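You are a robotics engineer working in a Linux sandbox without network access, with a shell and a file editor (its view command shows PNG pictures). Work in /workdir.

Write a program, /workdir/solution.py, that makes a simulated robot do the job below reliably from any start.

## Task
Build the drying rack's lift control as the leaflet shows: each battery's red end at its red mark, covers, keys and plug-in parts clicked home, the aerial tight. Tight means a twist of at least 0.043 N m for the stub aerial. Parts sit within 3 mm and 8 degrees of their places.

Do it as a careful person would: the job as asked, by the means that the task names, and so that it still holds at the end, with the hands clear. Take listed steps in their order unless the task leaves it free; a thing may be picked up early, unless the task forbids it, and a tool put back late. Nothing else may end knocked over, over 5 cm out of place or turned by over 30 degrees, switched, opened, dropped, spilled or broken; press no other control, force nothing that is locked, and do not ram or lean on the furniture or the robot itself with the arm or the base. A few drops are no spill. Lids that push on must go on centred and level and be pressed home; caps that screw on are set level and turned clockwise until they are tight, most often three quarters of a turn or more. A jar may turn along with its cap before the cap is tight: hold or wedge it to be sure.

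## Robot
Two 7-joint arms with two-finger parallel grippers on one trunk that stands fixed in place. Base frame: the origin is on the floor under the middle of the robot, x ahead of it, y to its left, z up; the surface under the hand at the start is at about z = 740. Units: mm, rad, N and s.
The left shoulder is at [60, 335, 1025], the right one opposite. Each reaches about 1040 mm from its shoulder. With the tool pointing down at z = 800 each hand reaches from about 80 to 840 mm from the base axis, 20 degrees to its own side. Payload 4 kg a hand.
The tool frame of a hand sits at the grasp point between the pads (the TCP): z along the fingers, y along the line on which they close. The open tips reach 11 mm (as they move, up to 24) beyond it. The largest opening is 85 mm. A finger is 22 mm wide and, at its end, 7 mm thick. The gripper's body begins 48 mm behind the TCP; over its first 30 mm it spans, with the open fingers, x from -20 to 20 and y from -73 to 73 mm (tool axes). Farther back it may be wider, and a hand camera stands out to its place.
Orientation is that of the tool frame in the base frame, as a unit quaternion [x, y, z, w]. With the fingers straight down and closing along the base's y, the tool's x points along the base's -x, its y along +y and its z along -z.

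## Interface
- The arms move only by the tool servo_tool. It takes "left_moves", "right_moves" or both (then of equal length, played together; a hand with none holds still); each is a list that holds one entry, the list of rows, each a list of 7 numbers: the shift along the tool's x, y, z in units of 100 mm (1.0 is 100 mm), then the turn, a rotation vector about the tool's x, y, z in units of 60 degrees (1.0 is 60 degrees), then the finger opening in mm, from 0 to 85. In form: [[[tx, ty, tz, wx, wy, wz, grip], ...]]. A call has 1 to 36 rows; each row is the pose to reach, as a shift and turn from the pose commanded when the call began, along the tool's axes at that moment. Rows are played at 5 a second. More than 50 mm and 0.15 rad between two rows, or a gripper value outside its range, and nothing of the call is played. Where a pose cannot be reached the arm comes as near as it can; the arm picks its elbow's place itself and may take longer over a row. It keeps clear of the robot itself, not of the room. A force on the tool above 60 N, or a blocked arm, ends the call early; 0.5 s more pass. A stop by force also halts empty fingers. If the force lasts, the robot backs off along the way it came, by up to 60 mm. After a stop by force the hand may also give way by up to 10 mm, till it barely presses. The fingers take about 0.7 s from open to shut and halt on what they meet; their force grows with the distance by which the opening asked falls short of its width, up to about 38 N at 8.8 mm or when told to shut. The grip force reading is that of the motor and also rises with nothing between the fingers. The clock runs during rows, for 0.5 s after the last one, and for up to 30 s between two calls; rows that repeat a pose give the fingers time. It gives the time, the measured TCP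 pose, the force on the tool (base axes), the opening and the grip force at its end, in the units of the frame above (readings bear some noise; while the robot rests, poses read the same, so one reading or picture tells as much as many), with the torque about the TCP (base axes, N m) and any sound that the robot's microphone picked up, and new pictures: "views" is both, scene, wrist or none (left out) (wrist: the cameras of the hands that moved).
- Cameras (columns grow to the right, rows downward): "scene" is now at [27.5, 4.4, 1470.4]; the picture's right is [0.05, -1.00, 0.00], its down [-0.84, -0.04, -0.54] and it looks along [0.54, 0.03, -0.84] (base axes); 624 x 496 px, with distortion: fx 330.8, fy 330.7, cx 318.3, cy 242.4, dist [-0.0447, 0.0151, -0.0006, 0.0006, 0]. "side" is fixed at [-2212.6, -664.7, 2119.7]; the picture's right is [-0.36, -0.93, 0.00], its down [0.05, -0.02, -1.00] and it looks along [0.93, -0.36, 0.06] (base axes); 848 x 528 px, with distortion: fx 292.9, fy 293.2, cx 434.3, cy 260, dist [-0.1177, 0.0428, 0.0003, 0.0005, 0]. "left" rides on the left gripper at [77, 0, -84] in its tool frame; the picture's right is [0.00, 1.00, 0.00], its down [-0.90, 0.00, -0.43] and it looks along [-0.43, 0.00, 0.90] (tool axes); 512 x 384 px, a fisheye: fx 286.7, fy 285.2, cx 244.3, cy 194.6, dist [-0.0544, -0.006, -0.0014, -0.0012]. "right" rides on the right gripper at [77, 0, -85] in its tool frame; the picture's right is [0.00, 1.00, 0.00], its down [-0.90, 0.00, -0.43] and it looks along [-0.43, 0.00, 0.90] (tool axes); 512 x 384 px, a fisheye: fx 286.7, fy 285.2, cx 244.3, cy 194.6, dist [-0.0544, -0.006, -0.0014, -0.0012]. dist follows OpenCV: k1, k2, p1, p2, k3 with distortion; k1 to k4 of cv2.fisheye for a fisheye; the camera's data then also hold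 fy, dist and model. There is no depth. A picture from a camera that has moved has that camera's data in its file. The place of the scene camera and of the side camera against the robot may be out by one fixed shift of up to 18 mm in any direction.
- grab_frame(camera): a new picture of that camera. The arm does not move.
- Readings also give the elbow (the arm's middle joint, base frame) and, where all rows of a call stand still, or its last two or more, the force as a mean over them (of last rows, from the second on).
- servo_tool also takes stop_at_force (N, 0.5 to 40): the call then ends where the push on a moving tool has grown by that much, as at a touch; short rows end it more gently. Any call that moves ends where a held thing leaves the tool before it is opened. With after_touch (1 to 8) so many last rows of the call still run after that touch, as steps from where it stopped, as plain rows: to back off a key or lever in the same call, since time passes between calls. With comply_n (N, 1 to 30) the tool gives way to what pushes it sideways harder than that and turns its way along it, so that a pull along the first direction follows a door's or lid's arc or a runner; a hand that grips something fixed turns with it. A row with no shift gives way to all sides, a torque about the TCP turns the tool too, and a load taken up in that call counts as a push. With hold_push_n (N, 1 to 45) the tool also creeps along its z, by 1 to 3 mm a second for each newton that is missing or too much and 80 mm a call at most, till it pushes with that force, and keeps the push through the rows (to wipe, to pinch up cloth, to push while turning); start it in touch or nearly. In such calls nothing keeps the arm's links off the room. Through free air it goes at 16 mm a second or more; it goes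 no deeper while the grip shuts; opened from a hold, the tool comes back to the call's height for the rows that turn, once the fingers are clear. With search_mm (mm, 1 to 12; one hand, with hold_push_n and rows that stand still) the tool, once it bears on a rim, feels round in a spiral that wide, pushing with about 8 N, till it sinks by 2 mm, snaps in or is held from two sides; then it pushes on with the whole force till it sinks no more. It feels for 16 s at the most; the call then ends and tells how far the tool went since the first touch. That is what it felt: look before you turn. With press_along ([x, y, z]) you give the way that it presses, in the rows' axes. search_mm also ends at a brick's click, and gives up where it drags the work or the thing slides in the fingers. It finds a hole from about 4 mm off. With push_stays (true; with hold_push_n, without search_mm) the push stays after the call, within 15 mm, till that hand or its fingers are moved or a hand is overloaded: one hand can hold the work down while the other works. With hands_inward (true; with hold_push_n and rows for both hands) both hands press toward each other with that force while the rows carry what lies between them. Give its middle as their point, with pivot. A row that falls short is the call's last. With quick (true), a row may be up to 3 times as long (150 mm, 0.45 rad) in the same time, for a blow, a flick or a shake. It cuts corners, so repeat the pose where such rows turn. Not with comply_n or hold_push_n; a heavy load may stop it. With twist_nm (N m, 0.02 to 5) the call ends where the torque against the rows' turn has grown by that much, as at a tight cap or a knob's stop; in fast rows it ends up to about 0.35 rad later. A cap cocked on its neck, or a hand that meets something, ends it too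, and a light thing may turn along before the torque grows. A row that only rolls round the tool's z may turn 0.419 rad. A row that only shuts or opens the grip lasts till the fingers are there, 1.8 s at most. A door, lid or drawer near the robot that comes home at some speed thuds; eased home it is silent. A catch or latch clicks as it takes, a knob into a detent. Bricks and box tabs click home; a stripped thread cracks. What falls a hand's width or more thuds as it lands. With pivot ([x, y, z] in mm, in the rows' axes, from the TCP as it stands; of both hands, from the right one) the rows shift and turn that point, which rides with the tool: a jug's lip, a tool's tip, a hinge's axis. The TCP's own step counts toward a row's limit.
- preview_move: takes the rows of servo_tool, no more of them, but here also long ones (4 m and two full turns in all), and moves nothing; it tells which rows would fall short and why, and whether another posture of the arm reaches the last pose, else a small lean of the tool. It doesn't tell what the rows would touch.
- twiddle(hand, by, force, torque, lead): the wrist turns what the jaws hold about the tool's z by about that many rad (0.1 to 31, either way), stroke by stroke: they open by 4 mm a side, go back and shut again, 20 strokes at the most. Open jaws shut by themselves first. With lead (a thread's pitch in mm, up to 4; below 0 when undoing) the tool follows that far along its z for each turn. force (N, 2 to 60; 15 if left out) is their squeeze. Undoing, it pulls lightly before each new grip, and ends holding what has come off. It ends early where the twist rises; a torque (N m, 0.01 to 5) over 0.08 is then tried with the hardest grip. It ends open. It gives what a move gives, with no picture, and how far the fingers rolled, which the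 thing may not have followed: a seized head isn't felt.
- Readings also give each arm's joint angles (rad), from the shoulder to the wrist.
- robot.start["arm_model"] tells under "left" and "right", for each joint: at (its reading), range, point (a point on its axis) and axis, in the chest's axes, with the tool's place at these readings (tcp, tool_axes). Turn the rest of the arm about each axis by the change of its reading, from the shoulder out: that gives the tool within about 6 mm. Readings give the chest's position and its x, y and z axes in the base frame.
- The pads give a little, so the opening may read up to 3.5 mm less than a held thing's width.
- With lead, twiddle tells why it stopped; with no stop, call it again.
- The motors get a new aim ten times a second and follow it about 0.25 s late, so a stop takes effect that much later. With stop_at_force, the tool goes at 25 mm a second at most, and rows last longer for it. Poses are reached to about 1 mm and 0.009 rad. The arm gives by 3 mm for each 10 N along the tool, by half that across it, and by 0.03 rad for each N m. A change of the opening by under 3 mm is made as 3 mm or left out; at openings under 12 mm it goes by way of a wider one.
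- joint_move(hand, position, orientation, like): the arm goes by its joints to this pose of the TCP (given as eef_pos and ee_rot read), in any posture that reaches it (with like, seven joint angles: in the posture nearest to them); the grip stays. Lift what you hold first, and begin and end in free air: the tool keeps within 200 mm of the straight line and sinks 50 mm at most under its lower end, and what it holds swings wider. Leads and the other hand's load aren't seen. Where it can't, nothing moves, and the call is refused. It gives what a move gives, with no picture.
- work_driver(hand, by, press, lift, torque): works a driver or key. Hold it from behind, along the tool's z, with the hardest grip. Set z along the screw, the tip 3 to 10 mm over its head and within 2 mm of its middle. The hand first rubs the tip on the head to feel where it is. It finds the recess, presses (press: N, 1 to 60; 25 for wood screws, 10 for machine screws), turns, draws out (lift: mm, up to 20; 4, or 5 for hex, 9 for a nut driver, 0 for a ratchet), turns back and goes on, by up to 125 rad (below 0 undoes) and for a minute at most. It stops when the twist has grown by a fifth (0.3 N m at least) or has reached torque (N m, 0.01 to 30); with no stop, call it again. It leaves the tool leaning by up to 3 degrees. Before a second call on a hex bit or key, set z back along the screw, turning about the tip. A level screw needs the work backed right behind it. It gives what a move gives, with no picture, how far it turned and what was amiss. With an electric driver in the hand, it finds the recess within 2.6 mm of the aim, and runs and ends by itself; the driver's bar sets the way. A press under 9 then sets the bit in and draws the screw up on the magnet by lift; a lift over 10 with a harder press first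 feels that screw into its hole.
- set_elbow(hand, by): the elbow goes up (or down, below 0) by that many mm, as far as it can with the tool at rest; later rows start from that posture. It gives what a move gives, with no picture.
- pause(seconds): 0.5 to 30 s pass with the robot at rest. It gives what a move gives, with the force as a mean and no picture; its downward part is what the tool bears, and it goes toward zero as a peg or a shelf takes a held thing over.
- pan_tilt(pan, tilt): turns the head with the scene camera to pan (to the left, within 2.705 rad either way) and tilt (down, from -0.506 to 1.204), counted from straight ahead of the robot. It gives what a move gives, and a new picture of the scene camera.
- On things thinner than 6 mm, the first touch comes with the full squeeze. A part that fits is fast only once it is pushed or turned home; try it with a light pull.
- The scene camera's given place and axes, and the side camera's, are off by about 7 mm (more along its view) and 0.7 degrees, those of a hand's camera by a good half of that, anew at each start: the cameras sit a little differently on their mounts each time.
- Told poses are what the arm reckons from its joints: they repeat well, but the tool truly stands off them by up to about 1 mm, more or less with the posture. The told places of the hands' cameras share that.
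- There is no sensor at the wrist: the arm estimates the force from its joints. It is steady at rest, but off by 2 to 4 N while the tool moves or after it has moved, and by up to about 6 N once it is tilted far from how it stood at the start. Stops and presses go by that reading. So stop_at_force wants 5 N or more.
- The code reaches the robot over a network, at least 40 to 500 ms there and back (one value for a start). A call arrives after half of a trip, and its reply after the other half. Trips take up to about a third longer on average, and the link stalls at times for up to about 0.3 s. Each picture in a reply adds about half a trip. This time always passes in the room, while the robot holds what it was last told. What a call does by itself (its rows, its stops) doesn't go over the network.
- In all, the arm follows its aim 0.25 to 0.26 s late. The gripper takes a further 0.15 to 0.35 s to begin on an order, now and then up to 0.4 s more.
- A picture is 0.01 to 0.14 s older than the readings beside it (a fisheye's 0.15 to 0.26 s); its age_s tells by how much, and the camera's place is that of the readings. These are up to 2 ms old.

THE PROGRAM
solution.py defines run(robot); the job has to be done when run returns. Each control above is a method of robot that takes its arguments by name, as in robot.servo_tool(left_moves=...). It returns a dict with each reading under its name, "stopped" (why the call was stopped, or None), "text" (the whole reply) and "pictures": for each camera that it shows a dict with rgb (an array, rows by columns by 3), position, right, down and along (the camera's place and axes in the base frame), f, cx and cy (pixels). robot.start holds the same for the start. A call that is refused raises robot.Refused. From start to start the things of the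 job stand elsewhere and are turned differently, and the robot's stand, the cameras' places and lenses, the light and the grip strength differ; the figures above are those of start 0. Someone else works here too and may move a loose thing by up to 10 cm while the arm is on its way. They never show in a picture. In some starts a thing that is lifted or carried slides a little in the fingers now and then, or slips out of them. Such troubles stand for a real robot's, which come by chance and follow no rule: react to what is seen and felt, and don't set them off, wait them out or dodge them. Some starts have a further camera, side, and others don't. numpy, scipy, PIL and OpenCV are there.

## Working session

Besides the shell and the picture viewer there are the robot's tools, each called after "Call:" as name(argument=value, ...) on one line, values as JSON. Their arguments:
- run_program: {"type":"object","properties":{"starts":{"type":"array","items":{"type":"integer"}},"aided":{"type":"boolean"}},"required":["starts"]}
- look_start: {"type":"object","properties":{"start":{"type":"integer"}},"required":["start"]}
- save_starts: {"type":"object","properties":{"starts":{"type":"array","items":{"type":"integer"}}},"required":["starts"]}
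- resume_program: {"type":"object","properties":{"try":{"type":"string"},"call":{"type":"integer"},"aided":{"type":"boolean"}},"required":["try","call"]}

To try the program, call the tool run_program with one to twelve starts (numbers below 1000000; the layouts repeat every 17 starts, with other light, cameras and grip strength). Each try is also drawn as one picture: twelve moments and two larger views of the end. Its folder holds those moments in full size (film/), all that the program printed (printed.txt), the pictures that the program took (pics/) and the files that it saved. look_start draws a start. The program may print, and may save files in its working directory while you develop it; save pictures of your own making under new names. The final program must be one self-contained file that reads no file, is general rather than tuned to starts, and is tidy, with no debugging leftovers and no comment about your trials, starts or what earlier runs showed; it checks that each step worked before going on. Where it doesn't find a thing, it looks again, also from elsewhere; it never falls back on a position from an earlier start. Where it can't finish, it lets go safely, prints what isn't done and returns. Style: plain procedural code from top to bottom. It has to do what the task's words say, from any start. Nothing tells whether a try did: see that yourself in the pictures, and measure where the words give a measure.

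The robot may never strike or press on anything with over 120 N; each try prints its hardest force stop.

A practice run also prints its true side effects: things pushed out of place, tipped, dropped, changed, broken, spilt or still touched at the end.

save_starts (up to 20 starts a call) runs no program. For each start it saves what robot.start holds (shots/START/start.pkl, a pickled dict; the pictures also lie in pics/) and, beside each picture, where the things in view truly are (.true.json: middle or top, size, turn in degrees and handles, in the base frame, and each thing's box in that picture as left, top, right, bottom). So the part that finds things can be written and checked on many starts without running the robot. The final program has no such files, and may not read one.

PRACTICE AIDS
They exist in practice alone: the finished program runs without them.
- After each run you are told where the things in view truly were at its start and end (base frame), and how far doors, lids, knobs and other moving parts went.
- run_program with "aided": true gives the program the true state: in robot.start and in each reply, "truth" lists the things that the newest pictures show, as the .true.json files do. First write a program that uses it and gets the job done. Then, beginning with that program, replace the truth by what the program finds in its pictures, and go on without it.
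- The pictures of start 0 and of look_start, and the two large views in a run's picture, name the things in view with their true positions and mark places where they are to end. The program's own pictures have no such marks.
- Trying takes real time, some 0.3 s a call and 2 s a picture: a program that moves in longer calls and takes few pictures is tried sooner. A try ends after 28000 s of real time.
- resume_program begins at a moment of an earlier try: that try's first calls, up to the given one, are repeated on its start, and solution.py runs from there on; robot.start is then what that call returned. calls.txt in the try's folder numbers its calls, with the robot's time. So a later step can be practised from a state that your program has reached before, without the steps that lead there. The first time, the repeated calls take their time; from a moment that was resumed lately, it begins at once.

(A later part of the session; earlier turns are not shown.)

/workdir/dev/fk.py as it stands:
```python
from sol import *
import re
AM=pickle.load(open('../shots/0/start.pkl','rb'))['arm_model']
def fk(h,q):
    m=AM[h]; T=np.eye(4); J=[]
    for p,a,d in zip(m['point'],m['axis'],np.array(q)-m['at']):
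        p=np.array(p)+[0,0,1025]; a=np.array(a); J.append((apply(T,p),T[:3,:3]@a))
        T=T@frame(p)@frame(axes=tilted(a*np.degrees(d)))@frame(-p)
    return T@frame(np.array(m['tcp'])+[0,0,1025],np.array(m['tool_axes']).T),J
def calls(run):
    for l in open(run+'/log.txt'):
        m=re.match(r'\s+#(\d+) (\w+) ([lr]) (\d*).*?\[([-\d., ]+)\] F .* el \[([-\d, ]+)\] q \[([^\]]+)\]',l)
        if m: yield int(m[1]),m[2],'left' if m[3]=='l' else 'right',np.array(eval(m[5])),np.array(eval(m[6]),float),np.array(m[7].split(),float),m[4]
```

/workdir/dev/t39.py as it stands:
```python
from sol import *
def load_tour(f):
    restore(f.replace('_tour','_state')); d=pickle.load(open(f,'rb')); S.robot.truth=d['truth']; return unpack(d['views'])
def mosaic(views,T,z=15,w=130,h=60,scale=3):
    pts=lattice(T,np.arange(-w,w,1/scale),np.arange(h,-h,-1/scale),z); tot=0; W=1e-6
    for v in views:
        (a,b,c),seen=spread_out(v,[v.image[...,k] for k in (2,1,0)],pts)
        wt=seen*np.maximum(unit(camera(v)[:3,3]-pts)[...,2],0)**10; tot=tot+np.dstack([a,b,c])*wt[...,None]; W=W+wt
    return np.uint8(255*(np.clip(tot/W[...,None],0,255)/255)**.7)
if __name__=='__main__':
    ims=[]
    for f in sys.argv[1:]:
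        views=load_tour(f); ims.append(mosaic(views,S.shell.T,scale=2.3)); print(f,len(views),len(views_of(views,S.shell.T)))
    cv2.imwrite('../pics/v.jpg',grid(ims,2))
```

```bash
cd /workdir; cat src/f_room.py src/g_find.py
```

```text
# ---------------------------------------------------------------- the table

def spread_out(view, images, points):
    """The images' values at a grid of points, and where the view shows them."""
    uv, eye = project(view, np.eye(4), points), camera(view)[:3, 3]
    seen = in_picture(view, uv)
    seen[seen] = ~hidden(view.screens, eye, points[seen])
    return np.array([sample(image, uv, cv2.INTER_LINEAR) for image in images]), seen


def largest(mask):
    n, labels, stats, _ = cv2.connectedComponentsWithStats(mask.astype(np.uint8), connectivity=4)
    return labels == 1 + np.argmax(stats[1:, cv2.CC_STAT_AREA]) if n > 1 else mask


def lattice(T, xs, ys, z=0.0):
    return apply(T, np.stack([*np.meshgrid(xs, ys), np.full((len(ys), len(xs)), z)], -1))


def find_desk(views):
    """Finds the table's front edge and ends, and how deep it is up to the leaflets."""
    points = lattice(frame(UP * S.table), np.arange(0, 1100, 4), np.arange(-800, 800, 4))
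    top, known = np.zeros((2, *points.shape[:2]), bool)
    for view in views:
        (bare,), seen = spread_out(view, [view.odds["table"]], points)
        top, known = top | (seen & (bare > 0.7)), known | seen
    top = largest(cv2.morphologyEx(np.uint8(top), cv2.MORPH_OPEN, np.ones((3, 3))))
    rim = points[top & (cv2.dilate((known & ~top).astype(np.uint8), np.ones((3, 3))) > 0)]
    best = (0, 0, 0)
    for yaw in range(-180, 1):
        front = np.percentile(points[top] @ turn("z", yaw)[:, 1], 0.3)
        best = max(best, ((np.abs(rim @ turn("z", yaw)[:, 1] - front) < 10).sum(), yaw, front))
    S.desk = flat(0, 0, S.table, best[1]) @ frame((0, best[2], 0))
    x, y, _ = apply(inv(S.desk), points[top]).T
    S.ends = np.percentile(x, [0.3, 99.7])
    S.foot = np.percentile([y[np.abs(x - at) < 6].max(initial=0) for at in np.arange(*S.ends, 10)], 40)
    S.wall = S.foot + 120
    S.leaflets = backdrop([(-1500, 1500)])


def backdrop(spans):
    """The wall, and the leaflets that lean on it over these spans of the table."""
    leaning = S.desk @ frame((0, S.foot - 4, 0), turn("x", -22))
    return (placed([box(0, S.wall + 140, 4000, 300, -500, 1500)], S.desk)
            + placed([box((a + b) / 2, 75, b - a, 150, 0, 330) for a, b in spans], leaning))


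def vantage(point, distance, dislike, hands=HANDS):
    """The hand and the pose from which to look at the point; dislike(ray, roll) rates each way."""
    sight, found, S.tall = turn("y", -14)[:, 2], [], 90
    leans = [(0, 0, 0)] + [turn("z", a)[:, 0] * b for a in range(0, 360, 45) for b in (12, 24, 38)]
    for yaw, lean in product(range(0, 360, 30), leans):
        axes = tool_axes(yaw, lean)
        T = frame(point - axes @ (EYE + sight * distance), axes)
        found += [(worry(ease(hand, T)) + dislike(axes @ sight, posture(hand, T).roll) + 2 * (hand != S.hand), hand, T)
                  for hand in hands]
    balls, blocks = hand_balls(85), obstacles()
    for cost, hand, T in sorted(found, key=lambda way: way[0]):
        if cost < 40 and min(gap(balls, T, blocks), height(balls, T)) > 15:
            return hand, T
    return None, None


def look_from(hand, T):
    use(hand)
    travel(hand, T, grip=85)
    return snap(hand)


def tour(attempt):
    """Pictures from above, all along the table; the wrist's roll changes from one to the next, the places with each attempt."""
    xs = np.arange(S.ends[0] + 70 + 40 * (attempt // 2 % 3), S.ends[1], 125)
    stations = [(x, S.foot * (0.42, 0.68)[k % 2], 0) for k, x in enumerate(xs, attempt)]
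    stations = apply(S.desk, np.array([(S.ends[0] + 40, S.foot * 0.85, 0)] + stations))
    views = []
    for hand in sorted(HANDS, key=lambda hand: hand != S.hand):
        for point, wish in zip(stations, cycle((250, 110))):
            _, T = vantage(point, 270, lambda ray, roll: between(ray, -UP) ** 2 / 25 + abs(roll - wish) / 8, [hand])
            if T is not None and SIDE[hand] * T[1, 3] > -130:
                with suppress(Trouble):
                    views.append(look_from(hand, T))
    if len(views) < 3:
        raise Trouble("the table cannot be looked over")
    if LOG and attempt: keep_tour(views)  #D
    return views


def draw_back():
    """Draws both hands toward the chest.  Returns pictures from before and after."""
    views = [make_view(hand, S.reply["pictures"][hand], S.tool[hand], opening(hand)) for hand in HANDS]
    for hand in HANDS:
        start = S.aim[hand]
        move(hand, frame((410, SIDE[hand] * 150, S.table + 260), start[:3, :3]), grip=85, rest=2)
        views.append(snap(hand))
    return views



# ---------------------------------------------------------------- finding the parts

CELL = 2.0


def align(views):
    """Rough camera mounts: those with which the pictures agree best about what lies on the table."""
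    points = lattice(S.desk, np.arange(S.ends[0] + 10, S.ends[1] - 10, 4), np.arange(10, S.foot - 20, 4), 9)
    x, spread = np.zeros(12), np.array([4, 4, 4, 0.4, 0.4, 0.4] * 2)
    seen = np.array([cv2.erode(np.uint8(spread_out(view, [], points)[1]), np.ones((7, 7)))
                     & (norm(points - camera(view)[:3, 3], axis=2) < 350) for view in views])

    def misses(x, images):
        S.mount = {hand: nudge(d) for hand, d in zip(HANDS, (x * spread).reshape(2, 6))}
        values = np.array([sample(image, project(view, np.eye(4), points)) for view, image in zip(views, images)])
        return np.r_[(values - (values * seen).sum(0) / np.maximum(seen.sum(0), 1))[seen > 0], x]

    for blur in (8, 8, 5, 5, 3, 3, 2):
        images = [cv2.GaussianBlur(view.odds["table"], (0, 0), blur) for view in views]
        miss = misses(x, images)
        J = np.array([(misses(x + dx, images) - miss) / 0.2 for dx in 0.2 * np.eye(12)]).T
        x -= np.linalg.lstsq(J, miss, rcond=None)[0]
    misses(x, images)


def calibrate(views, things):
    """Exact camera mounts from the edges of things that lie flat, and of the fingers."""
    before = dict(S.mount)
    pairs = [(view, k) for k, item in enumerate(things) for view in views_of(views, item.T)]
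    fingers = [(SimpleNamespace(**{**vars(view), "screens": []}), finger_faces(view.opening), view.tool) for view in views]

    def scene(x, more):
        S.mount = {hand: before[hand] @ nudge(d) for hand, d in zip(HANDS, x[:12].reshape(2, 6))}
        frames = [flat(*item.T[:2, 3] + [dx, dy], S.table, yaw) @ frame(axes=item.T[:3, :3])
                  for item, (dx, dy, yaw) in zip(things, x[12:].reshape(-1, 3))]
        return [(view, things[k].model, frames[k]) for view, k in pairs] + more

    spread = [6, 6, 6, 1, 1, 1] * 2 + [4, 4, 4] * len(things)
    x, _ = adjust(lambda x: scene(x, []), spread, (6, 5, 4, 3, 2))
    x, _ = adjust(lambda x: scene(x, fingers), spread, (5, 4, 3, 2), x)
    scene(x, fingers)


def views_of(views, T):
    """The nearest of the views that show the place."""
    views = [view for view in views if in_picture(view, project(view, T, np.zeros(3)))]
    away = [norm(camera(view)[:3, 3] - T[:3, 3]) for view in views]
    return [view for view, d in zip(views, away) if d < min(away) + 110]


def grown(mask, cells):
    return cv2.dilate(np.uint8(mask), cv2.getStructuringElement(cv2.MORPH_ELLIPSE, (2 * round(cells) + 1,) * 2)) > 0


def paint(pieces, eye, radius, cell):
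    """Masks by colour of the pieces, as the eye sees them against the plane z = 0, and of a ring around them."""
    half = int((radius + 8) / cell)
    image = np.zeros((2 * half + 1,) * 2, np.uint8)
    for p in sorted(pieces, key=lambda p: p.V[:, 2].max() + 0.01 * (not p.solid)):
        if p.colour and (p.solid or p.N[0] @ (eye - p.V[0]) > 0):
            xy = eye[:2] + (p.V[:, :2] - eye[:2]) * eye[2] / (eye[2] - p.V[:, 2:])
            hull = cv2.convexHull(np.int32(16 * (xy / cell + half)))
            cv2.fillConvexPoly(image, hull, list(COLOURS).index(p.colour), shift=4)
    masks = {colour: image == k for k, colour in enumerate(COLOURS) if k and (image == k).any()}
    return {**masks, "ring": grown(image, 6 / cell) & ~grown(image, 2 / cell)}


def with_ring(maps, item):
    """Adds how well each place would do for the ring: best is the table, worst the thing's own colour."""
    return {**maps, "ring": 0.3 * (1 if item.fallen else maps["table"]) + 0.7 * (1 - maps[item.pieces[0].colour])}


def blend(means, masks):
    """One score from 0 to 1, out of how well each mask was met."""
    weights = {colour: masks[colour].sum() ** 0.5 for colour in means if colour != "ring"}
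    body = sum(w * np.log(np.maximum(means[colour], 0) + 0.03) for colour, w in weights.items())
    return np.exp(body / sum(weights.values())) * means["ring"] ** 2


def plan_view(views, points):
    """The colours' odds at the points, most of all from the views that look straight down on them."""
    total, weights = 0, 1e-6
    for view in views:
        values, seen = spread_out(view, view.odds.values(), points)
        weight = seen * np.maximum(unit(camera(view)[:3, 3] - points)[..., 2], 0) ** 10
        total, weights = total + values * weight, weights + weight
    return dict(zip(COLOURS, np.float32(total / weights)))


def likeness(views, item, T):
    """How well the views show the thing's colours at this frame, from 0 to 1."""
    base = frame(apply(T, PARTS[item.kind].centre))
    pieces = placed(item.pieces, inv(base) @ T)
    radius = 1.2 * max(norm(p.V, axis=1).max() for p in pieces)
    sums, counts = {}, {}
    for view in views:
        masks = paint(pieces, camera(view)[:3, 3] - base[:3, 3], radius, 1.0)
        steps = np.arange(len(masks["ring"])) - len(masks["ring"]) // 2
        values, seen = spread_out(view, view.odds.values(), lattice(base, steps, steps))
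        maps = with_ring(dict(zip(COLOURS, values)), item)
        for colour, mask in masks.items():
            if (mask & seen).any():
                sums[colour] = sums.get(colour, 0) + maps[colour][mask & seen].sum()
                counts[colour] = counts.get(colour, 0) + (mask & seen).sum()
    if "ring" not in sums or len(sums) < 2:
        return 0.0
    return blend({colour: sums[colour] / counts[colour] for colour in sums}, counts)


def resting(kind, axes):
    """The frame of a part that lies on z = 0 with these axes, over the origin."""
    p = PARTS[kind]
    return frame(-axes @ p.centre * [1, 1, 0] - UP * min((piece.V @ axes[2]).min() for piece in p.pieces), axes)


def matches(item, maps, points):
    """For each way that the thing can lie, the places where its look from above fits the maps best."""
    found, maps = [], with_ring(maps, item)
    for axes in PARTS[item.kind].lies:
        T = resting(item.kind, axes)
        radius = max(norm(p.V[:, :2], axis=1).max() for p in placed(item.pieces, T))
        best, turned = np.zeros((2, *points.shape[:2]))
        ways = max(len(PARTS[item.kind].seats), 1) if axes[2, 2] == 1 else 1
        for yaw in range(0, 360 // ways, 15 if radius < 50 else 6):
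            masks = paint(placed(item.pieces, flat(0, 0, 0, yaw) @ T), UP * 1e5, radius, CELL)
            score = blend({c: cv2.filter2D(maps[c], -1, np.float32(m / m.sum())) for c, m in masks.items()}, masks)
            best, turned = np.maximum(best, score), np.where(score > best, yaw, turned)
        for _ in range(3):
            k = np.unravel_index(best.argmax(), best.shape)
            found.append((best[k], flat(*points[k][:2], S.table, turned[k] + heading(points[0, 1] - points[0, 0])) @ T))
            best[norm(points - points[k], axis=2) < radius + 4] = 0
    return [T for score, T in found if score > max(0.15, 0.6 * max(score for score, _ in found))]


def settle(views, item, T, perched=False):
    """Fits the thing near T, at the same height and tilt unless it is perched.  Returns a score and its frame."""
    views = views_of(views, T)
    if not views:
        return 0.0, T
    if perched:
        T, share = fit(views, item.model, T, [4, 4, 5, 6, 6, 6], (10, 8, 6, 4, 3, 2, 2))
    else:
        T, share = fit(views, item.model, T, [4, 4, 0.05, 0.02, 0.02, 6])
    return share * likeness(views, item, T), T


def perch(views, item, score, T, guesses=()):
    """Tries whether the thing leans or lies on something, rather than flat as at T."""
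    fits, centre = [(score, T)], apply(T, PARTS[item.kind].centre)
    leans = [s * 11 * axis for s in (-1, 1) for axis in T[:3, :3].T if abs(axis[2]) < 0.5]
    guesses = [*guesses] + [frame((*centre[:2], S.table + 3)) @ resting(item.kind, tilted(lean) @ T[:3, :3])
                            for lean in [(0, 0, 0)] + (leans if score < 0.5 else [])]
    for guess in guesses:
        better, found = settle(views, item, guess, True)
        if better > 1.15 * score and (apply(found, PARTS[item.kind].centre)[2] > centre[2] + 2.5 or item.fallen):
            fits.append((better, found))
    return max(fits, key=lambda found: found[0])


def footprint(item, points, margin):
    corners = np.vstack([p.V for p in placed(item.pieces, item.T)])
    hull = cv2.convexHull(np.int32(np.round(apply(inv(S.desk), corners - points[0, 0] + S.desk[:3, 3])[:, :2] / CELL)))
    return grown(cv2.fillConvexPoly(np.zeros(points.shape[:2], np.uint8), hull, 1), margin / CELL)


def runs(row):
    """Where each stretch of true values begins and ends."""
    return np.flatnonzero(np.diff(np.r_[0, row, 0])).reshape(-1, 2)


def find_leaflets(views):
    """Finds over which spans of the table the leaflets stand."""
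    xs, sheet = np.arange(*S.ends, 2), S.desk @ frame((0, S.foot, 0), turn("x", 67))
    covered = plan_view(views, lattice(sheet, xs, np.arange(16, 48, 4)))["table"].mean(0) < 0.4
    covered = cv2.morphologyEx(np.uint8(covered)[None], cv2.MORPH_OPEN, np.ones((1, 61)))[0]
    S.leaflets = backdrop([(xs[a] - 6, xs[b - 1] + 6) for a, b in runs(covered)])


def map_clutter(maps, points):
    """Boxes over all else: low ones for the beige rests and what peeps from under a part, the others with their tops at z = 0."""
    x, y, _ = apply(inv(S.desk), points).transpose(2, 0, 1)
    inside = (x > S.ends[0] + 12) & (x < S.ends[1] - 12) & (y > 12) & (sum(maps.values()) > 0.3)
    rests = inside & (maps["beige"] > np.maximum(maps["table"], 0.5)) & (y < S.foot + 40)
    other = inside & (maps["table"] < 0.5) & ~grown(rests, 1) & (y < S.foot - 12)
    near = np.any([footprint(item, points, 16) for item in S.things], 0)

    def boxes(mask, cells, low, high):
        mask = cv2.morphologyEx(np.uint8(mask), cv2.MORPH_OPEN, np.ones((cells, cells)))
        return placed([box((x[0, a] + x[0, b - 1]) / 2, at, CELL * (b - a), 2 * CELL, low, high)
                       for row, at in zip(mask[::2], y[::2, 0]) for a, b in runs(row)], S.desk)

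    S.rests, S.clutter = boxes(rests, 2, 0, 8) + boxes(other & near, 3, 0, 10), boxes(other & ~near, 3, -100, 0)


def tumble(views, item, T):
    """Fits a fallen thing near T, at whatever height and tilt matches best."""
    p, best = PARTS[item.kind], settle(views, item, T, True)
    angles = (-10, 10, -20, 20) if p.size.max() > 45 else (-30, 30, -60, 60, -90, 90, 180)
    for _ in range(3):
        score, T = best
        starts = [raised(T, dz) for dz in (-12, -6, 6)]
        starts += [T @ frame(p.centre, turn(axis, angle)) @ frame(-p.centre) for axis in "xyz"[:3 - p.round] for angle in angles]
        best = max([best] + [settle(views, item, start, True) for start in starts], key=lambda found: found[0])
        if best[0] < 1.05 * score:
            break
    return best


def on_shell(views, item):
    """Looks for a fallen part on the shell, among the colours that the shell doesn't have there."""
    own = paint(S.shell.pieces, UP * 1e5, 140, CELL)
    steps = CELL * (np.arange(len(own["ring"])) - len(own["ring"]) // 2)
    points = lattice(S.shell.T, steps, steps, 20)
    near = np.abs(steps)[:, None] < 35 + PARTS[item.kind].size.max() / 2
    maps = {colour: np.float32(values * near * (1 - 0.8 * grown(own[colour], 1) if colour in own else 1))
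            for colour, values in plan_view(views, points).items()}
    found = [settle(views, item, raised(T, dz), True) for T in matches(item, maps, points) for dz in (3, 11, 19, 27)]
    return tumble(views, item, max(found, key=lambda fitted: fitted[0])[1]) if found else (0, None)


def locate(views, kinds):
    """Finds the shell and these loose parts, the large ones first, and maps all else that is in the way."""
    points = lattice(S.desk, np.arange(S.ends[0] - 20, S.ends[1], CELL), np.arange(-10, S.wall, CELL), 10)
    views = [SimpleNamespace(**{**vars(view), "screens": view.screens + S.leaflets}) for view in views]
    maps = plan_view(views, points)
    S.things = []
    for item in [S.shell] + [thing(kind) for kind in sorted(kinds, key=lambda kind: -PARTS[kind].size.prod())]:
        found = [settle(views, item, T) for T in matches(item, maps, points)] or [(0, np.eye(4))]
        reach = 600 if item is not S.shell else 150 if S.handled else None
        doubts = [1 + (norm(T[:3, 3] - S.shell.T[:3, 3]) / reach) ** 4 if reach else 1 for _, T in found]
        (score, T), doubt = max(zip(found, doubts), key=lambda pair: pair[0][0] / pair[1])
        if 0 < score < 0.7 and item is not S.shell:
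            score, T = perch(views, item, score, T)
        log("  locate", item.kind, "%.2f" % score, d6(T))  #D
        score /= doubt
        item.fallen = item.kind == S.handled
        if item.fallen and score < 0.4:
            score, T = max((score, T), on_shell(views, item), key=lambda found: found[0])
            log("  on shell", item.kind, "%.2f" % score, d6(T), true_error(item, T))  #D
        if score > 0.12:
            item.T = T
        elif item is not S.shell:
            continue
        elif not S.handled:
            raise Trouble("the shell is not to be seen")
        S.things.append(item)
        taken = footprint(item, points, 4)
        for colour in maps:
            maps[colour][taken] = 0.8 * (colour == "table")
    map_clutter(maps, points)


def touch_spot():
    """A hand, and the pose in which its shut tips touch the table at a bare spot near the shell."""
    blocks, balls = obstacles(), hand_balls(0)
    ways = [(strain(hand, T) + worry(gap(balls, T, blocks) - 10) + cost + (hand != S.hand), hand, T)
            for spot, cost in islice(bare_spots(S.shell, blocks, 12), 15) for hand in HANDS
            for T in (frame(spot + UP * tip(0), tool_axes(yaw)) for yaw in range(0, 360, 45))]
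    return min((way for way in ways if way[0] < np.inf), key=lambda way: way[0], default=())[1:]


def feel_table():
    """Checks the table's height by touch, which is good to 2 mm."""
    hand, T = warily(touch_spot)
    use(hand)
    travel(hand, raised(T, 14), grip=0)
    higher = lower(hand, raised(T, -25), 10, step=1.5) - 25
    log("table", hand, S.table + higher)  #D
    S.table += higher if abs(higher) > 2 else 0
    move(hand, raised(T, HOVER), step=12)


def first_look(first, attempt):
    """Finds the table, calibrates the cameras on the large parts and then finds all the parts."""
    find_desk(first)
    use("left")
    views = tour(attempt)
    align(views)
    locate(views, ("plate", "cover"))
    if LOG: pickle.dump(dict(first=pack(first), views=pack(views), truths=[S.robot.start.get("truth") or []] + S.robot.truths, reply={k: v for k, v in S.reply.items() if k != "pictures"}), open("survey.pkl", "wb"))  #D
    feel_table()
    calibrate(views, S.things)
    find_desk(first + views)
    find_leaflets(views)
    locate(views, S.todo)


def dimple(views, T):
    """How much darker the middle of a key's lower face looks than its rim; undecided if no view shows that face."""
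    steps = np.arange(-6, 6.1, 1.5)
    ring = np.maximum(*np.abs(np.meshgrid(steps, steps)))
    total, weights = 0.12 * 0.02, 0.02
    for view in views:
        (light,), seen = spread_out(view, [np.log(view.image.sum(2) + 10)], lattice(T, steps, steps))
        weight = seen.all() * max(unit(T[:3, 3] - camera(view)[:3, 3]) @ T[:3, 2], 0) ** 3
        total, weights = total + weight * (np.median(light[ring == 4.5]) - light[ring < 2].mean()), weights + weight
    return total / weights


def socket_down(views, item):
    """A key's frame, or that frame turned over, whichever has the socket in its lower face."""
    over = item.T @ frame(UP * PARTS[item.kind].high[2], turn("x", 180))
    log("  dimple", item.kind, "%.2f %.2f" % (dimple(views, item.T), dimple(views, over)))  #D
    return max(item.T, over, key=lambda T: dimple(views, T))


def inspect(item):
    """Looks at the thing close by, from two sides or after a fall from four, and fits it anew."""
    yaw = heading(item.T[:3, 2 if abs(item.T[2, 2]) < 0.7 else 0])
    slant = 0.8 if item.fallen else 1.1 if item.kind in SOCKETED and not upright(item) else 0.5
    views = []
    for side in range(0, 360, 90 if item.fallen else 180):
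        wish = slant * turn("z", yaw + side)[:, 0] - UP
        hand, T = vantage(centre_of(item), 145 + PARTS[item.kind].size.max() / 4, lambda ray, roll: between(ray, wish) / 2.5)
        if hand:
            views.append(look_from(hand, T))
            views[-1].screens += S.leaflets + (placed(S.shell.pieces, S.shell.T) if item.fallen else [])
    loose = tumble(views, item, item.T)[1] if item.fallen else item.T
    guesses = [on_bare_table(item.kind, loose)]
    if item.kind in SOCKETED:
        guesses += [flat(*centre_of(item)[:2], S.table, yaw + side) @ resting(item.kind, axes)
                    for axes in PARTS[item.kind].lies for side in (0, 90)]
    score, T = perch(views, item, *max((refit(views, item, T) for T in guesses), key=lambda found: found[0]), [loose])
    show("inspect", views, item, T, score)  #D
    if score < 0.08:
        raise Trouble("the %s is not where it was" % item.kind)
    item.T = T
    if item.kind in SOCKETED:
        item.T = socket_down(views, item)


def refit(views, item, T):
    """Fits the thing at T, or a little beside it if that is clearly better.  The shell may have turned with the aerial."""
    first = settle(views, item, T)
    guesses = [frame(step * S.desk[:3, k]) @ T for step in (-3.5, 3.5) for k in (0, 1)]
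    guesses += [T @ flat(0, 0, 0, yaw) for yaw in (4, -4, -8, -12, -16) if item is S.shell and first[0] < 0.3]
    best = max((settle(views, item, guess) for guess in guesses), key=lambda found: found[0])
    return best if best[0] > 1.2 * first[0] else first


def relocate(views, item, limit):
    """Fits the thing anew just before it is touched; it may be off by so much.  A flat view only confirms it."""
    score, T = refit(views, item, item.T)
    show("relocate", views, item, T, score)  #D
    steep = between(camera(views[-1])[:3, 3] - centre_of(item), UP) < 55
    if score < 0.08 or norm(apply(T, PARTS[item.kind].centre) - centre_of(item)) > limit + 3 * (not steep):
        raise Trouble("the %s is not where it was" % item.kind)
    item.T = T if steep else item.T
```

```bash
cd /workdir; cat src/z_debug.py src/x6_exp.py; cat dev/t18.py dev/t32.py dev/sol.py dev/t21.py dev/lg.sh
```

```text
# ---- development only
import pickle, time
np.set_printoptions(precision=2, suppress=True, linewidth=170)
LOG = open("log.txt", "a") if __name__ != "sol" else None
def log(*a):
    if LOG: print(*a, file=LOG, flush=True)
    else: print(*a)
def say(*a):
    print(*a)
    if LOG: log(*a)
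def d6(T): return np.r_[T[:3, 3], rotvec(T[:3, :3])]
def overlay(view, items, centre, wmm=80, W=400, H=400, gamma=.65):
    C = camera(view); c = np.array(centre, float); a = c - C[:3, 3]; d = norm(a); a /= d
    r = unit(C[:3, 0] - a * (C[:3, 0] @ a)); dn = np.cross(a, r)
    u, w = np.meshgrid((np.arange(W) - W / 2) * wmm / W, (np.arange(H) - H / 2) * wmm / W)
    im = sample(view.picture["rgb"][..., ::-1].copy(), project(view, np.eye(4), c + u[..., None] * r + w[..., None] * dn))
    im = (255 * (im / 255.) ** gamma).astype(np.uint8)
    for k, (m, T) in enumerate(items):
        P = apply(T, m.P[outline(view, m, T)[0]]) - C[:3, 3]
        for x, y in np.stack([P @ r, P @ dn], 1) * (d / (P @ a))[:, None] * W / wmm + [W / 2, H / 2]:
            if abs(x) < 1e4 and abs(y) < 1e4: cv2.circle(im, (int(x * 16), int(y * 16)), 14, [(0, 255, 255), (255, 0, 255), (255, 255, 0)][k % 3], -1, cv2.LINE_AA, 4)
    return im
def grid(ims, n):
    ims = list(ims)
    while len(ims) % n: ims.append(ims[0] * 0)
    return np.vstack([np.hstack(ims[i:i + n]) for i in range(0, len(ims), n)])
def keep(name, view, **more):
    pickle.dump(dict(pic=view.picture, hand=view.hand, tool=view.tool, grip=view.opening, mount=S.mount[view.hand], **more), open(name + ".pkl", "wb"))
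def loadv(f, hand=None):
    d = pickle.load(open(f, "rb"))
    v = make_view(d.get("hand", hand), d["pic"], d["tool"] if "tool" in d else frame(*d["pose"]), d["grip"]); v.d = d; v.name = f
    return v
def odd_lines(r):
    return [l[:150] for l in r["text"].split("\n") if not l.startswith(("clock", "left_", "right_", "chest", "head pan", "left joints allow", "right joints allow", "hardest", "stops so far"))]
def state(hand, tag=""):
    r = S.reply
    say(tag, S.tool[hand][:3, 3], "off", S.tool[hand][:3, 3] - S.aim[hand][:3, 3], "F", r[hand + "_contact_force"], "M", r[hand + "_moment"], "g", opening(hand), r[hand + "_finger_force"], [l[:12] if l.startswith("stopped") else l for l in odd_lines(r)])
class Spy:
    def __init__(self, robot): self.robot = robot; self.start = robot.start; self.Refused = robot.Refused; self.n = 0; self.truths = []; self.truth = None
    def __getattr__(self, name):
        def call(**k):
            r = getattr(self.robot, name)(**k); self.n += 1
            if r.get("truth"): self.truth = r["truth"]; self.truths.append(r["truth"])
            h = "left" if "left_moves" in k else "right" if "right_moves" in k else k.get("hand")
            brief = {a: b for a, b in k.items() if not a.endswith("_moves") and a != "views"}
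            if h and h + "_eef_pos" in r:
                log("  #%d" % self.n, name[:5], h[0], len(k[h + "_moves"][0]) if name == "servo_tool" else "", brief or "", r[h + "_eef_pos"], "F", r[h + "_contact_force"], "g", r[h + "_grip_width"], "el", [round(x) for x in r[h + "_elbow"]], "q", np.round(r[h + "_joint angles"], 1), *odd_lines(r))
            else: log("  #%d" % self.n, name, brief)
            return r
        return call
TRUE_KIND = {"control back shell": "shell", "battery": "battery", "circuit board": "board", "radio module": "radio", "buzzer": "buzzer", "control face plate": "plate",
             "battery cover": "cover", "dimmer wheel": "wheel", "stub aerial": "aerial", **{c + " key cap": c for c in KEY_X}}
def true_frame(t):
    kind = TRUE_KIND[t["name"]]; c = np.array(t["centre"], float)
    if kind == "battery": return frame(c, turn("z", t["yaw"]) @ turn("y", 90))
    R = turn("z", t["yaw"]) @ turn("y", t["tilt"] if t["tilt"] > 45 else 0)
    h = PARTS[kind].high[2]
    return frame(c - R[:, 2] * h / 2, R)

def from_truth(truth):
    S.table = 740.; S.things = []; S.fixtures = []; S.taken = []; S.hand = None; S.held = None; seen = set()
    for t in truth:
        key = (t["name"], tuple(t["centre"]))
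        if key in seen: continue
        seen.add(key)
        if t["name"] in TRUE_KIND:
            it = thing(TRUE_KIND[t["name"]], true_frame(t)); S.things.append(it)
            if it.kind == "shell": S.shell = it
        elif t["name"] == "control leaflet":
            F = flat(*t["centre"][:2], 740, t["yaw"]); S.desk = F @ frame((0, -63 - 290, 0)); S.wall = 290 + 126; S.ends = (-260, 600)
            S.fixtures += placed([box(0, 47, 2000, 106, 0, 330)], F @ frame((0, -63, 0), turn("x", -23))) + placed([box(0, 205, 3000, 300, -500, 1500)], F)
        elif "leaflet" not in t["name"]:
            S.fixtures += placed([box(0, 0, *t["size"][:2], -t["size"][2] / 2, t["size"][2] / 2)], flat(*t["centre"], t["yaw"]))
    for it in S.things:
        if it.kind != "battery" and it.T[2, 2] > .99 and abs(it.T[2, 3] - 740) < 1.5: it.T[2, 3] = 740

def dump(name="state"):
    d = {k: v for k, v in vars(S).items() if k != "robot"}
    d["reply"] = {k: v for k, v in d["reply"].items() if k != "pictures"}
    pickle.dump(d, open(name + ".pkl", "wb"))
def restore(f):
    vars(S).update(pickle.load(open(f, "rb")))

def pack(views): return [dict(hand=v.hand, picture=v.picture, tool=v.tool, opening=v.opening) for v in views]
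def unpack(L): return [make_view(**d) for d in L]

def true_error(item, T):
    L = [t for t in (S.robot.truth or []) if TRUE_KIND.get(t["name"]) == item.kind]
    if not L: return ""
    p = PARTS[item.kind]; c = apply(T, (p.low + p.high) / 2); t = min(L, key=lambda t: norm(c - t["centre"]))
    return "ERR %s tilt %s" % (np.round(c - t["centre"], 1), t["tilt"])
def show(tag, views, item, T, score, before=None):
    before = item.T if before is None else before; c = PARTS[item.kind].centre
    R = views[0].tool[:3, :3] if tag == "hold" else np.eye(3)
    log(" ", tag, item.kind, "%.2f" % score, "shift", (apply(T, c) - apply(before, c)) @ R, "turn", rotvec(T[:3, :3] @ before[:3, :3].T) @ R, "z %.1f" % (T[2, 3] - S.table), true_error(item, T))
    if not views or not LOG: return
    name = "%03d_%s_%s" % (S.robot.n, tag, item.kind)
    cv2.imwrite(name + ".jpg", grid([overlay(v, [(item.model, T)], apply(T, c), max(70, PARTS[item.kind].size.max() * 1.3), 400, 320) for v in views], len(views)))
    pickle.dump(dict(views=pack(views), screens=[v.screens for v in views], kind=item.kind, T=T, before=before, mount=S.mount, tint=S.tint, table=S.table, truth=S.robot.truth, todo=S.todo, taken=S.taken), open(name + ".pkl", "wb"))
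def keep_tour(views):
    pickle.dump(dict(views=pack(views), truth=[t for L in S.robot.truths[-len(views):] for t in L]), open("%03d_tour.pkl" % S.robot.n, "wb")); dump("%03d_state" % S.robot.n)
    S.robot.truth = [t for L in S.robot.truths[-len(views):] for t in L]
def mark_step():
    log("STEP", S.todo[0], S.robot.n); dump("state%02d" % (len(ORDER) - len(S.todo)))
_run = run
def run(robot):
    t0 = time.process_time()
    try: _run(Spy(robot))
    finally: dump(); say("calls", S.robot.n, "clock", S.reply["clock"], "cpu %.0f" % (time.process_time() - t0))

# ---- practice: drop parts over the shell
_engage, _done = engage, set()
def engage(hand, seat):
    kind = S.load.kind; n = len(S.todo); seed = int(abs(S.robot.start["left_eef_pos"][0]) * 10)
    rng = np.random.default_rng(seed + n)
    if (n + seed) % 2 == 0 and n not in _done:
        _done.add(n)
        off = S.shell.T @ frame((rng.uniform(-18, 18), rng.uniform(-12, 12), PARTS[kind].entry + 28)) @ seat @ flat(0, 0, 0, 0)
        travel(hand, frame(off[:3, 3], turn("z", rng.uniform(-15, 15)) @ off[:3, :3]) @ inv(S.held))
        S.load = None
        move(hand, S.aim[hand], grip=opening(hand) + 10, rest=5)
        raise Trouble("DROP %s" % kind)
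    _engage(hand, seat)
from sol import *
class R: n=0; truth=None
for s in map(int,sys.argv[1:]):
    restore('st%d.pkl'%s); S.robot=R; S.load=None; S.hand='right'; out=[]; S.taken=[]
    for kind in ORDER:
        L=[t for t in S.things if t.kind==kind]
        if not L: out.append(kind+' MISSING'); continue
        item=L[0]; o=[]; t0=time.time()
        for k in range(4):
            way=None
            try: way=warily(next_move,item)
            except Trouble: pass
            if not way: o.append('NONE'); break
            o.append('%s%.0f/%.0f'%(way.hand[0],way.cost,norm(yaw_and_lean(way.grasp)[1]))); S.hand=way.hand; o[-1]+='' if S.tall==90 else 'T%d'%S.tall
            if way.final: break
            item.T=on_bare_table(kind,way.target)
        if kind=='aerial' and way:
            S.load=item; log_=log; log=lambda *a:0; import sol; sol.log=log; a,b=sweep(way.hand,way.release[:3,3]); S.load=None; o.append('sw%d'%(a-b))
        out.append(kind[:3]+' '+','.join(o)+(' %.0fs'%(time.time()-t0) if time.time()-t0>2 else ''))
        seat=inv(S.shell.T)@way.target if way else free_seats(kind)[0]
        S.things.remove(item); seat=min(free_seats(kind),key=lambda q:norm(q-seat)); S.taken.append((kind,seat[1,3])); S.shell.pieces=S.shell.pieces+placed(item.pieces,seat)
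    print(s,s%17,' | '.join(out),flush=True)
# dry run of all travels
import sol
from sol import *
class R: n=0; truth=None
rooms=[]; tag=['']
def fake_steer(hand,poses,grip=None):
    S.aim[hand]=S.tool[hand]=poses[-1]; S.reply[hand+'_joint angles'][6]=np.radians(180-posture(hand,poses[-1]).roll)*SIDE[hand]
    if grip is not None: S.reply[hand+'_grip_width']=grip
    rows.append(len(poses))
def flog(*a):
    if a[0]=='  travel': rooms.append((float(a[3]),tag[0]))
sol.steer=fake_steer; sol.log=flog; sol.snap=lambda h:None
def T(name,f,*a,**k):
    tag[0]=name
    try: f(*a,**k)
    except Trouble as e: print('   TROUBLE',name,e)
for s in map(int,sys.argv[1:]):
    restore('st%d.pkl'%s); S.robot=R; S.load=None; S.hand=None; S.taken=[]; rooms.clear(); rows=[]; t0=time.time(); S.tall=90
    for h in HANDS: fake_steer(h,[frame((410,SIDE[h]*150,1000),tool_axes(0))],85)
    T('tour',tour)
    for kind in ORDER:
        L=[t for t in S.things if t.kind==kind]
        if not L: continue
        item=L[0]
        for k in range(4):
            along=item.T[:3,2 if abs(item.T[2,2])<.7 else 0]; slant=along*[1,1,0]*(1.1 if kind in SOCKETED and not upright(item) else .5)
            for wish in (slant-UP,-slant-UP):
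                hand,V=vantage(centre_of(item),145+PARTS[kind].size.max()/4,lambda ray,roll:between(ray,wish)/2.5)
                if hand: T('look '+kind,look_from,hand,V)
                else: print('   no vantage',kind)
            try: way=warily(next_move,item)
            except Trouble: print('   no plan',kind); way=None; break
            T('use',use,way.hand); T('pick '+kind,travel,way.hand,raised(way.grasp,HOVER),grip=way.wide)
            S.load,S.held=item,inv(way.grasp)@item.T; fake_steer(way.hand,[raised(way.grasp,30)],way.width)
            if way.final:
                for aside in (1,0) if PARTS[kind].size.max()>60 else (0,):
                    T('sight '+kind,travel,way.hand,frame(UP*(PARTS[kind].entry+22)+aside*(15*UP-75*S.desk[:3,1]))@way.release)
            else: T('lay '+kind,travel,way.hand,raised(way.release,30))
            S.load=None; fake_steer(way.hand,[raised(way.release,40)],way.width+5)
            if way.final: break
            item.T=on_bare_table(kind,way.target)
        seat=inv(S.shell.T)@way.target if way else free_seats(kind)[0]
        S.things.remove(item); seat=min(free_seats(kind),key=lambda q:norm(q-seat)); S.taken.append((kind,seat[1,3])); S.shell.pieces=S.shell.pieces+placed(item.pieces,seat)
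    T('park',park,S.hand)
    print(s%17,len(rooms),'rows %.0f'%np.mean([r for r in rows if r>1]),'%.0fs'%(time.time()-t0),[r for r in sorted(rooms) if r[0]<-2][:7],flush=True)
import glob as _g
for _f in sorted(_g.glob('/workdir/src/[a-w]_*.py'))+['/workdir/src/z_debug.py']: exec(compile(open(_f).read(),_f,'exec'))
import glob, json, sys
S.mount={h:np.eye(4) for h in HANDS}
S.clicks=0; S.load=None; S.leaflets=[]
class _R: n=0; truth=None
S.robot=_R
S.rests=[];S.clutter=[];S.tall=90
S.handled=None
_restore=restore
def restore(f):
    _restore(f); S.handled=getattr(S,'handled',None)
    for t in S.things+[S.shell]: t.fallen=getattr(t,'fallen',False)
from sol import *
import os
def load(f):
    d=pickle.load(open(f,'rb')); S.mount=d['mount']; S.tint=d['tint']; S.table=d['table']; S.robot.truth=d['truth']
    st=pickle.load(open(os.path.dirname(f)+'/state00.pkl','rb')); S.desk=st['desk']
    views=unpack(d['views'])
    for v,s in zip(views,d['screens']): v.screens=s
    item=thing(d['kind'],d['before'])
    if d['kind']=='shell':
        for kind,y in d['taken']:
            item.pieces=item.pieces+placed(PARTS[kind].pieces,next(s for s in PARTS[kind].seats if s[1,3]==y))
        item.model=model(item.pieces,2.5)
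    return d,views,item
if __name__=='__main__':
  for f in sys.argv[1:]:
    d,views,item=load(f); t0=time.time()
    a,Ta=settle(views,item,item.T); b,Tb=refit(views,item)
    print(f[-32:],'%.2f'%a,true_error(item,Ta),'%.2f'%heading(Ta[:,0]),'| %.2f'%b,true_error(item,Tb),'%.2f'%heading(Tb[:,0]),'%.1fs'%(time.time()-t0))
#!/bin/bash
# lg.sh run from to : log lines between two patterns, without calls
f=/workdir/runs/$1/log.txt; sed -n "/$2/,/${3:-NOTHING}/p" $f | grep -v '^  #' | grep -v '  locate\|  slide\|  lag' | cut -c1-${4:-150}
```

```bash
cd /workdir/dev; export OMP_NUM_THREADS=1 OPENBLAS_NUM_THREADS=1; (timeout 560 python3 t18.py 0 18 19 3 21 5 23 24 25 > /tmp/a.txt 2>&1 &) ; timeout 560 python3 t18.py 26 27 28 12 30 31 32 33 > /tmp/b.txt 2>&1; sleep 20; cat /tmp/a.txt /tmp/b.txt
```

```text
0 0 bat l3/0 | bat l15/10 | boa l12/0 | buz l3/0 | rad r9/10 | cov r11/10 | pla r7/0 | aer r3/9,l26/44,l3/0,sw140 | whe r3/0 | gre l4/0,r17/35,l5/0 | yel r11/35,r4/0 | red r6/14,r13/35,r6/0 | blu r10/35,r5/0
18 1 bat l5/0 | bat l11/10 | boa l12/0 | buz l2/0 | rad l7/10 | cov r9/0 | pla r7/0 | aer r6/5,r12/44,r3/0,sw180 | whe l5/0 | gre r21/35,r5/0 | yel r3/0,r12/35,r4/0 | red r3/0,r12/35,r6/0 | blu r12/14,r12/35,r5/0
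19 2 bat l3/0 | bat l11/10 | boa r13/0 | buz l5/0 | rad l8/10 | cov r9/0 | pla r7/0 | aer r4/9,r15/44,r2/0,sw180 | whe r2/0 | gre r5/14,r15/35,r4/0 | yel r3/0,r16/35,r4/0 | red r27/37,r15/45,r6/0 | blu r4/0,r15/35,r4/0
3 3 bat l8/1 | bat l7/0 | boa l7/0,l12/0 | buzzer MISSING | rad l8/10 | cov r9/0 | pla r7/0 | aer r4/9,r16/44,l3/0,sw180 | whe l4/0 | gre r6/0,r19/35,l5/0 | yel r4/0,r14/45,r5/0 | red r17/35,r6/0 | blu l7/14,r26/35,r6/0
21 4 bat l10/2 | bat l20/12 | boa l12/5 | buz l4/0 | rad l8/0 | cov r15/20 | pla r7/0 | aer r4/9,r11/44,r3/0,sw100 | whe r2/0 | gre r4/0,l29/35,r5/0 | yel r4/0,l16/45,r7/0 | red r15/35,r6/0 | blu r10/35,r4/0
5 5 bat l4/0 | bat l19/8 | boa l12/4 | buz r4/0 | rad l10/0 | cov r8/0 | pla r7/0 | aer r3/9,r13/44,r2/0,sw180 | whe r3/0 | gre r13/35,r4/0 | yel r23/35,r4/0 | red r14/35,r6/0 | blu r3/0,r13/35,r4/0
23 6 bat l3/0 | bat l13/2 | boa l20/5 | buz l3/0 | rad l7/10 | cov l9/10 | pla l7/0 | aer r5/9,l25/44,l2/0,sw180 | whe l3/0 | gre r11/35,r5/0 | yel r4/0,r9/35,r4/0 | red r4/0,r21/35,r6/0 | blu r3/0,l19/35,l6/0
24 7 bat l3/0 | bat l20/11 | boa l28/0,l12/0 | buz l2/0 | rad l7/10 | cov l10/10 | pla r10/0 | aer r4/9,l27/44,l3/0,sw160 | whe l2/0 | gre l3/0,l12/45,l5/0 | yel r14/35,l6/0 | red r14/35,l7/0 | blu r17/35,l6/0
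25 8 bat l6/8 | bat l18/15 | boa r13/5 | buz r7/10 | radio MISSING | cov r9/10 | pla r7/0 | aer l25/44,l3/0,sw180 | whe r5/10 | gre r4/0,r11/35,r5/0 | yel l29/45,r5/0 | red r17/35,r6/0 | blu r13/35,r4/0
26 9 bat l9/2 | bat l15/12 | boa l12/6 | buz l6/10 | rad l12/20 | cov l30/20 | pla l8/10 | aer r19/44,l3/0,sw180 | whe l7/20 | gre r11/35,l5/0 | yel l6/14,l17/45,l4/0 | red l6/0,r19/35,l7/0 | blu r7/0,l13/35,l4/0
27 10 bat l4/0 | bat l14/8 | boa l19/10 | buz l3/0 | rad l8/10 | cov l9/10 | pla l7/0 | aer r5/9,r16/44,l3/0,sw140 | whe l8/20 | gre l3/0,l13/45,l4/0 | yel l17/35,l4/0 | red l9/27,l21/35,l6/0 | blu r11/35,l5/0
28 11 bat l3/0 | bat l30/32,l10/0 | boa l8/0,r13/0 | buz r2/0 | rad r7/10 | cov r7/0 | pla r7/0 | aer r15/44,r2/0,sw180 | whe r2/0 | gre r15/36,r4/0 | yel r6/14,r18/35,r4/0 | red r15/35,r6/0 | blu r27/35,r4/0
12 12 bat l3/0 | bat l31/27,l10/0 | boa l16/7 | buz l7/20 | rad l11/20 | cov r12/20 | pla r10/20 | aer l18/44,l2/0,sw180 | whe r6/10 | gre r3/0,l14/45,l5/0 | yel r11/35,r7/10 | red l29/45,l6/0 | blu r5/0,r9/35,l7/10
30 13 bat l4/0 | bat l18/20 | boa l12/5 | buz l4/10 | rad l8/1 | cov l8/10 | pla l7/0 | aer l34/44,l2/0,sw179 | whe l3/0 | gre r7/14,l24/35,l6/0 | yel l3/0,r13/35,r5/0 | red r4/0,r10/35,l7/0 | blu r11/37T45,r22/35,l5/0
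31 14 bat l3/0 | bat l21/6 | boa l21/2 | buz l4/10 | radio MISSING | cov r12/10 | pla r7/0 | aer r3/9,r24/44,r3/0,sw180 | whe r2/0 | gre r3/0,r11/35,r5/0 | yel r6/14,r12/35,r4/0 | red r12/35,r6/0 | blu l4/0,l15/45,r5/0
32 15 bat l10/12 | bat l41/27,r11/0 | boa l13/1 | buz l2/0 | rad l8/10 | cov r11/10 | pla r8/0 | aer r4/9,l23/44,l3/0,sw180 | whe r7/10 | gre r4/0,r12/35,l6/0 | yel r5/0,r10/35,l5/0 | red r5/0,r10/35,l7/0 | blu l36/35,l5/0
33 16 bat l3/0 | bat l18/1 | boa l12/0 | buz l3/0 | rad l14/10 | cov r12/10 | pla r7/0 | aer r4/9,l35/44,l2/0,sw180 | whe r4/0 | gre r11/35,r5/0 | yel r10/35,r4/0 | red l5/0,r18/35,r6/0 | blu r10/35,r5/0
```

```bash
cd /workdir; ls runs/0{31,32,34,35}*/*inspect_buzzer.pkl; cat dev/t40.py; cat dev/t30.py | head -30
```

```text
runs/031_start2/243_inspect_buzzer.pkl
runs/032_start4/162_inspect_buzzer.pkl
runs/032_start6/291_inspect_buzzer.pkl
runs/032_start9/115_inspect_buzzer.pkl
runs/034_start9/155_inspect_buzzer.pkl
runs/035_start10/1075_inspect_buzzer.pkl
runs/035_start10/396_inspect_buzzer.pkl
runs/035_start10/461_inspect_buzzer.pkl
runs/035_start10/481_inspect_buzzer.pkl
runs/035_start10/614_inspect_buzzer.pkl
runs/035_start10/664_inspect_buzzer.pkl
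runs/035_start10/781_inspect_buzzer.pkl
runs/035_start10/833_inspect_buzzer.pkl
runs/035_start10/959_inspect_buzzer.pkl
runs/035_start11/398_inspect_buzzer.pkl
runs/035_start11/457_inspect_buzzer.pkl
runs/035_start11/527_inspect_buzzer.pkl
runs/035_start11/582_inspect_buzzer.pkl
runs/035_start11/640_inspect_buzzer.pkl
runs/035_start11/702_inspect_buzzer.pkl
runs/035_start11/772_inspect_buzzer.pkl
runs/035_start11/831_inspect_buzzer.pkl
runs/035_start11/872_inspect_buzzer.pkl
runs/035_start13/373_inspect_buzzer.pkl
runs/035_start7/1010_inspect_buzzer.pkl
runs/035_start7/1067_inspect_buzzer.pkl
runs/035_start7/394_inspect_buzzer.pkl
runs/035_start7/457_inspect_buzzer.pkl
runs/035_start7/572_inspect_buzzer.pkl
runs/035_start7/690_inspect_buzzer.pkl
runs/035_start7/807_inspect_buzzer.pkl
runs/035_start7/925_inspect_buzzer.pkl
runs/035_start7/966_inspect_buzzer.pkl
from t39 import *
import sol
def tilt(T): return between(T[:3,2],UP)
for f,kind in (('11/448','buzzer'),('11/822','buzzer'),('13/441','radio'),('10/159','battery'),('13/276','board')):
    views=load_tour('../runs/035_start%s_tour.pkl'%f); t0=time.time()
    sol.log=lambda *a: print(*a) if a[1]==kind else None
    locate(views,S.todo); it=next((t for t in S.things if t.kind==kind),None)
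    if it is None: continue
    t1=time.time()
    try:
        w=warily(next_move,it); print(f,'tilt %.0f'%tilt(it.T),'%.0fs'%(t1-t0),'->',w.hand,w.final,'cost %.1f'%w.cost,'lean %.0f'%norm(yaw_and_lean(w.grasp)[1]),'target tilt %.0f'%tilt(w.target),S.tall,'%.0fs'%(time.time()-t1))
    except Trouble as e: print(f,e,'%.0fs'%(time.time()-t1))
from fk import *
for run in sorted(glob.glob('../runs/'+sys.argv[1])):
    restore(run+'/state.pkl'); D=inv(S.desk); print(run[8:]); last={}; n=0; 
    for k,name,h,p,el,q,rows in calls(run):
        T,J=fk(h,q); T[:3,3]=p; a=posture(h,T)
        line=unit(a.wrist-J[1][0]); u=a.elbow-J[1][0]; v=el-J[1][0]; u-=line*(u@line); v-=line*(v@line)
        sw=np.degrees(np.arctan2(np.cross(u,v)@line,u@v))*SIDE[h]
        d=S.wall-apply(D,el)[1]; dm=S.wall-apply(D,a.elbow)[1]
        if (h=='left' and d<150 and name=='servo' and int(rows)>6) or (h in last and abs(sw-last[h][0])>35 and name=='servo'):
            print('  #%d %s rows %s swivel %.0f -> %.0f wall %.0f model %.0f flex %.0f -> %.0f lean %.0f'%(k,h,rows,last[h][0],sw,d,dm,last[h][1],a.flex,norm(yaw_and_lean(T)[1])),q)
        last[h]=sw,a.flex
```

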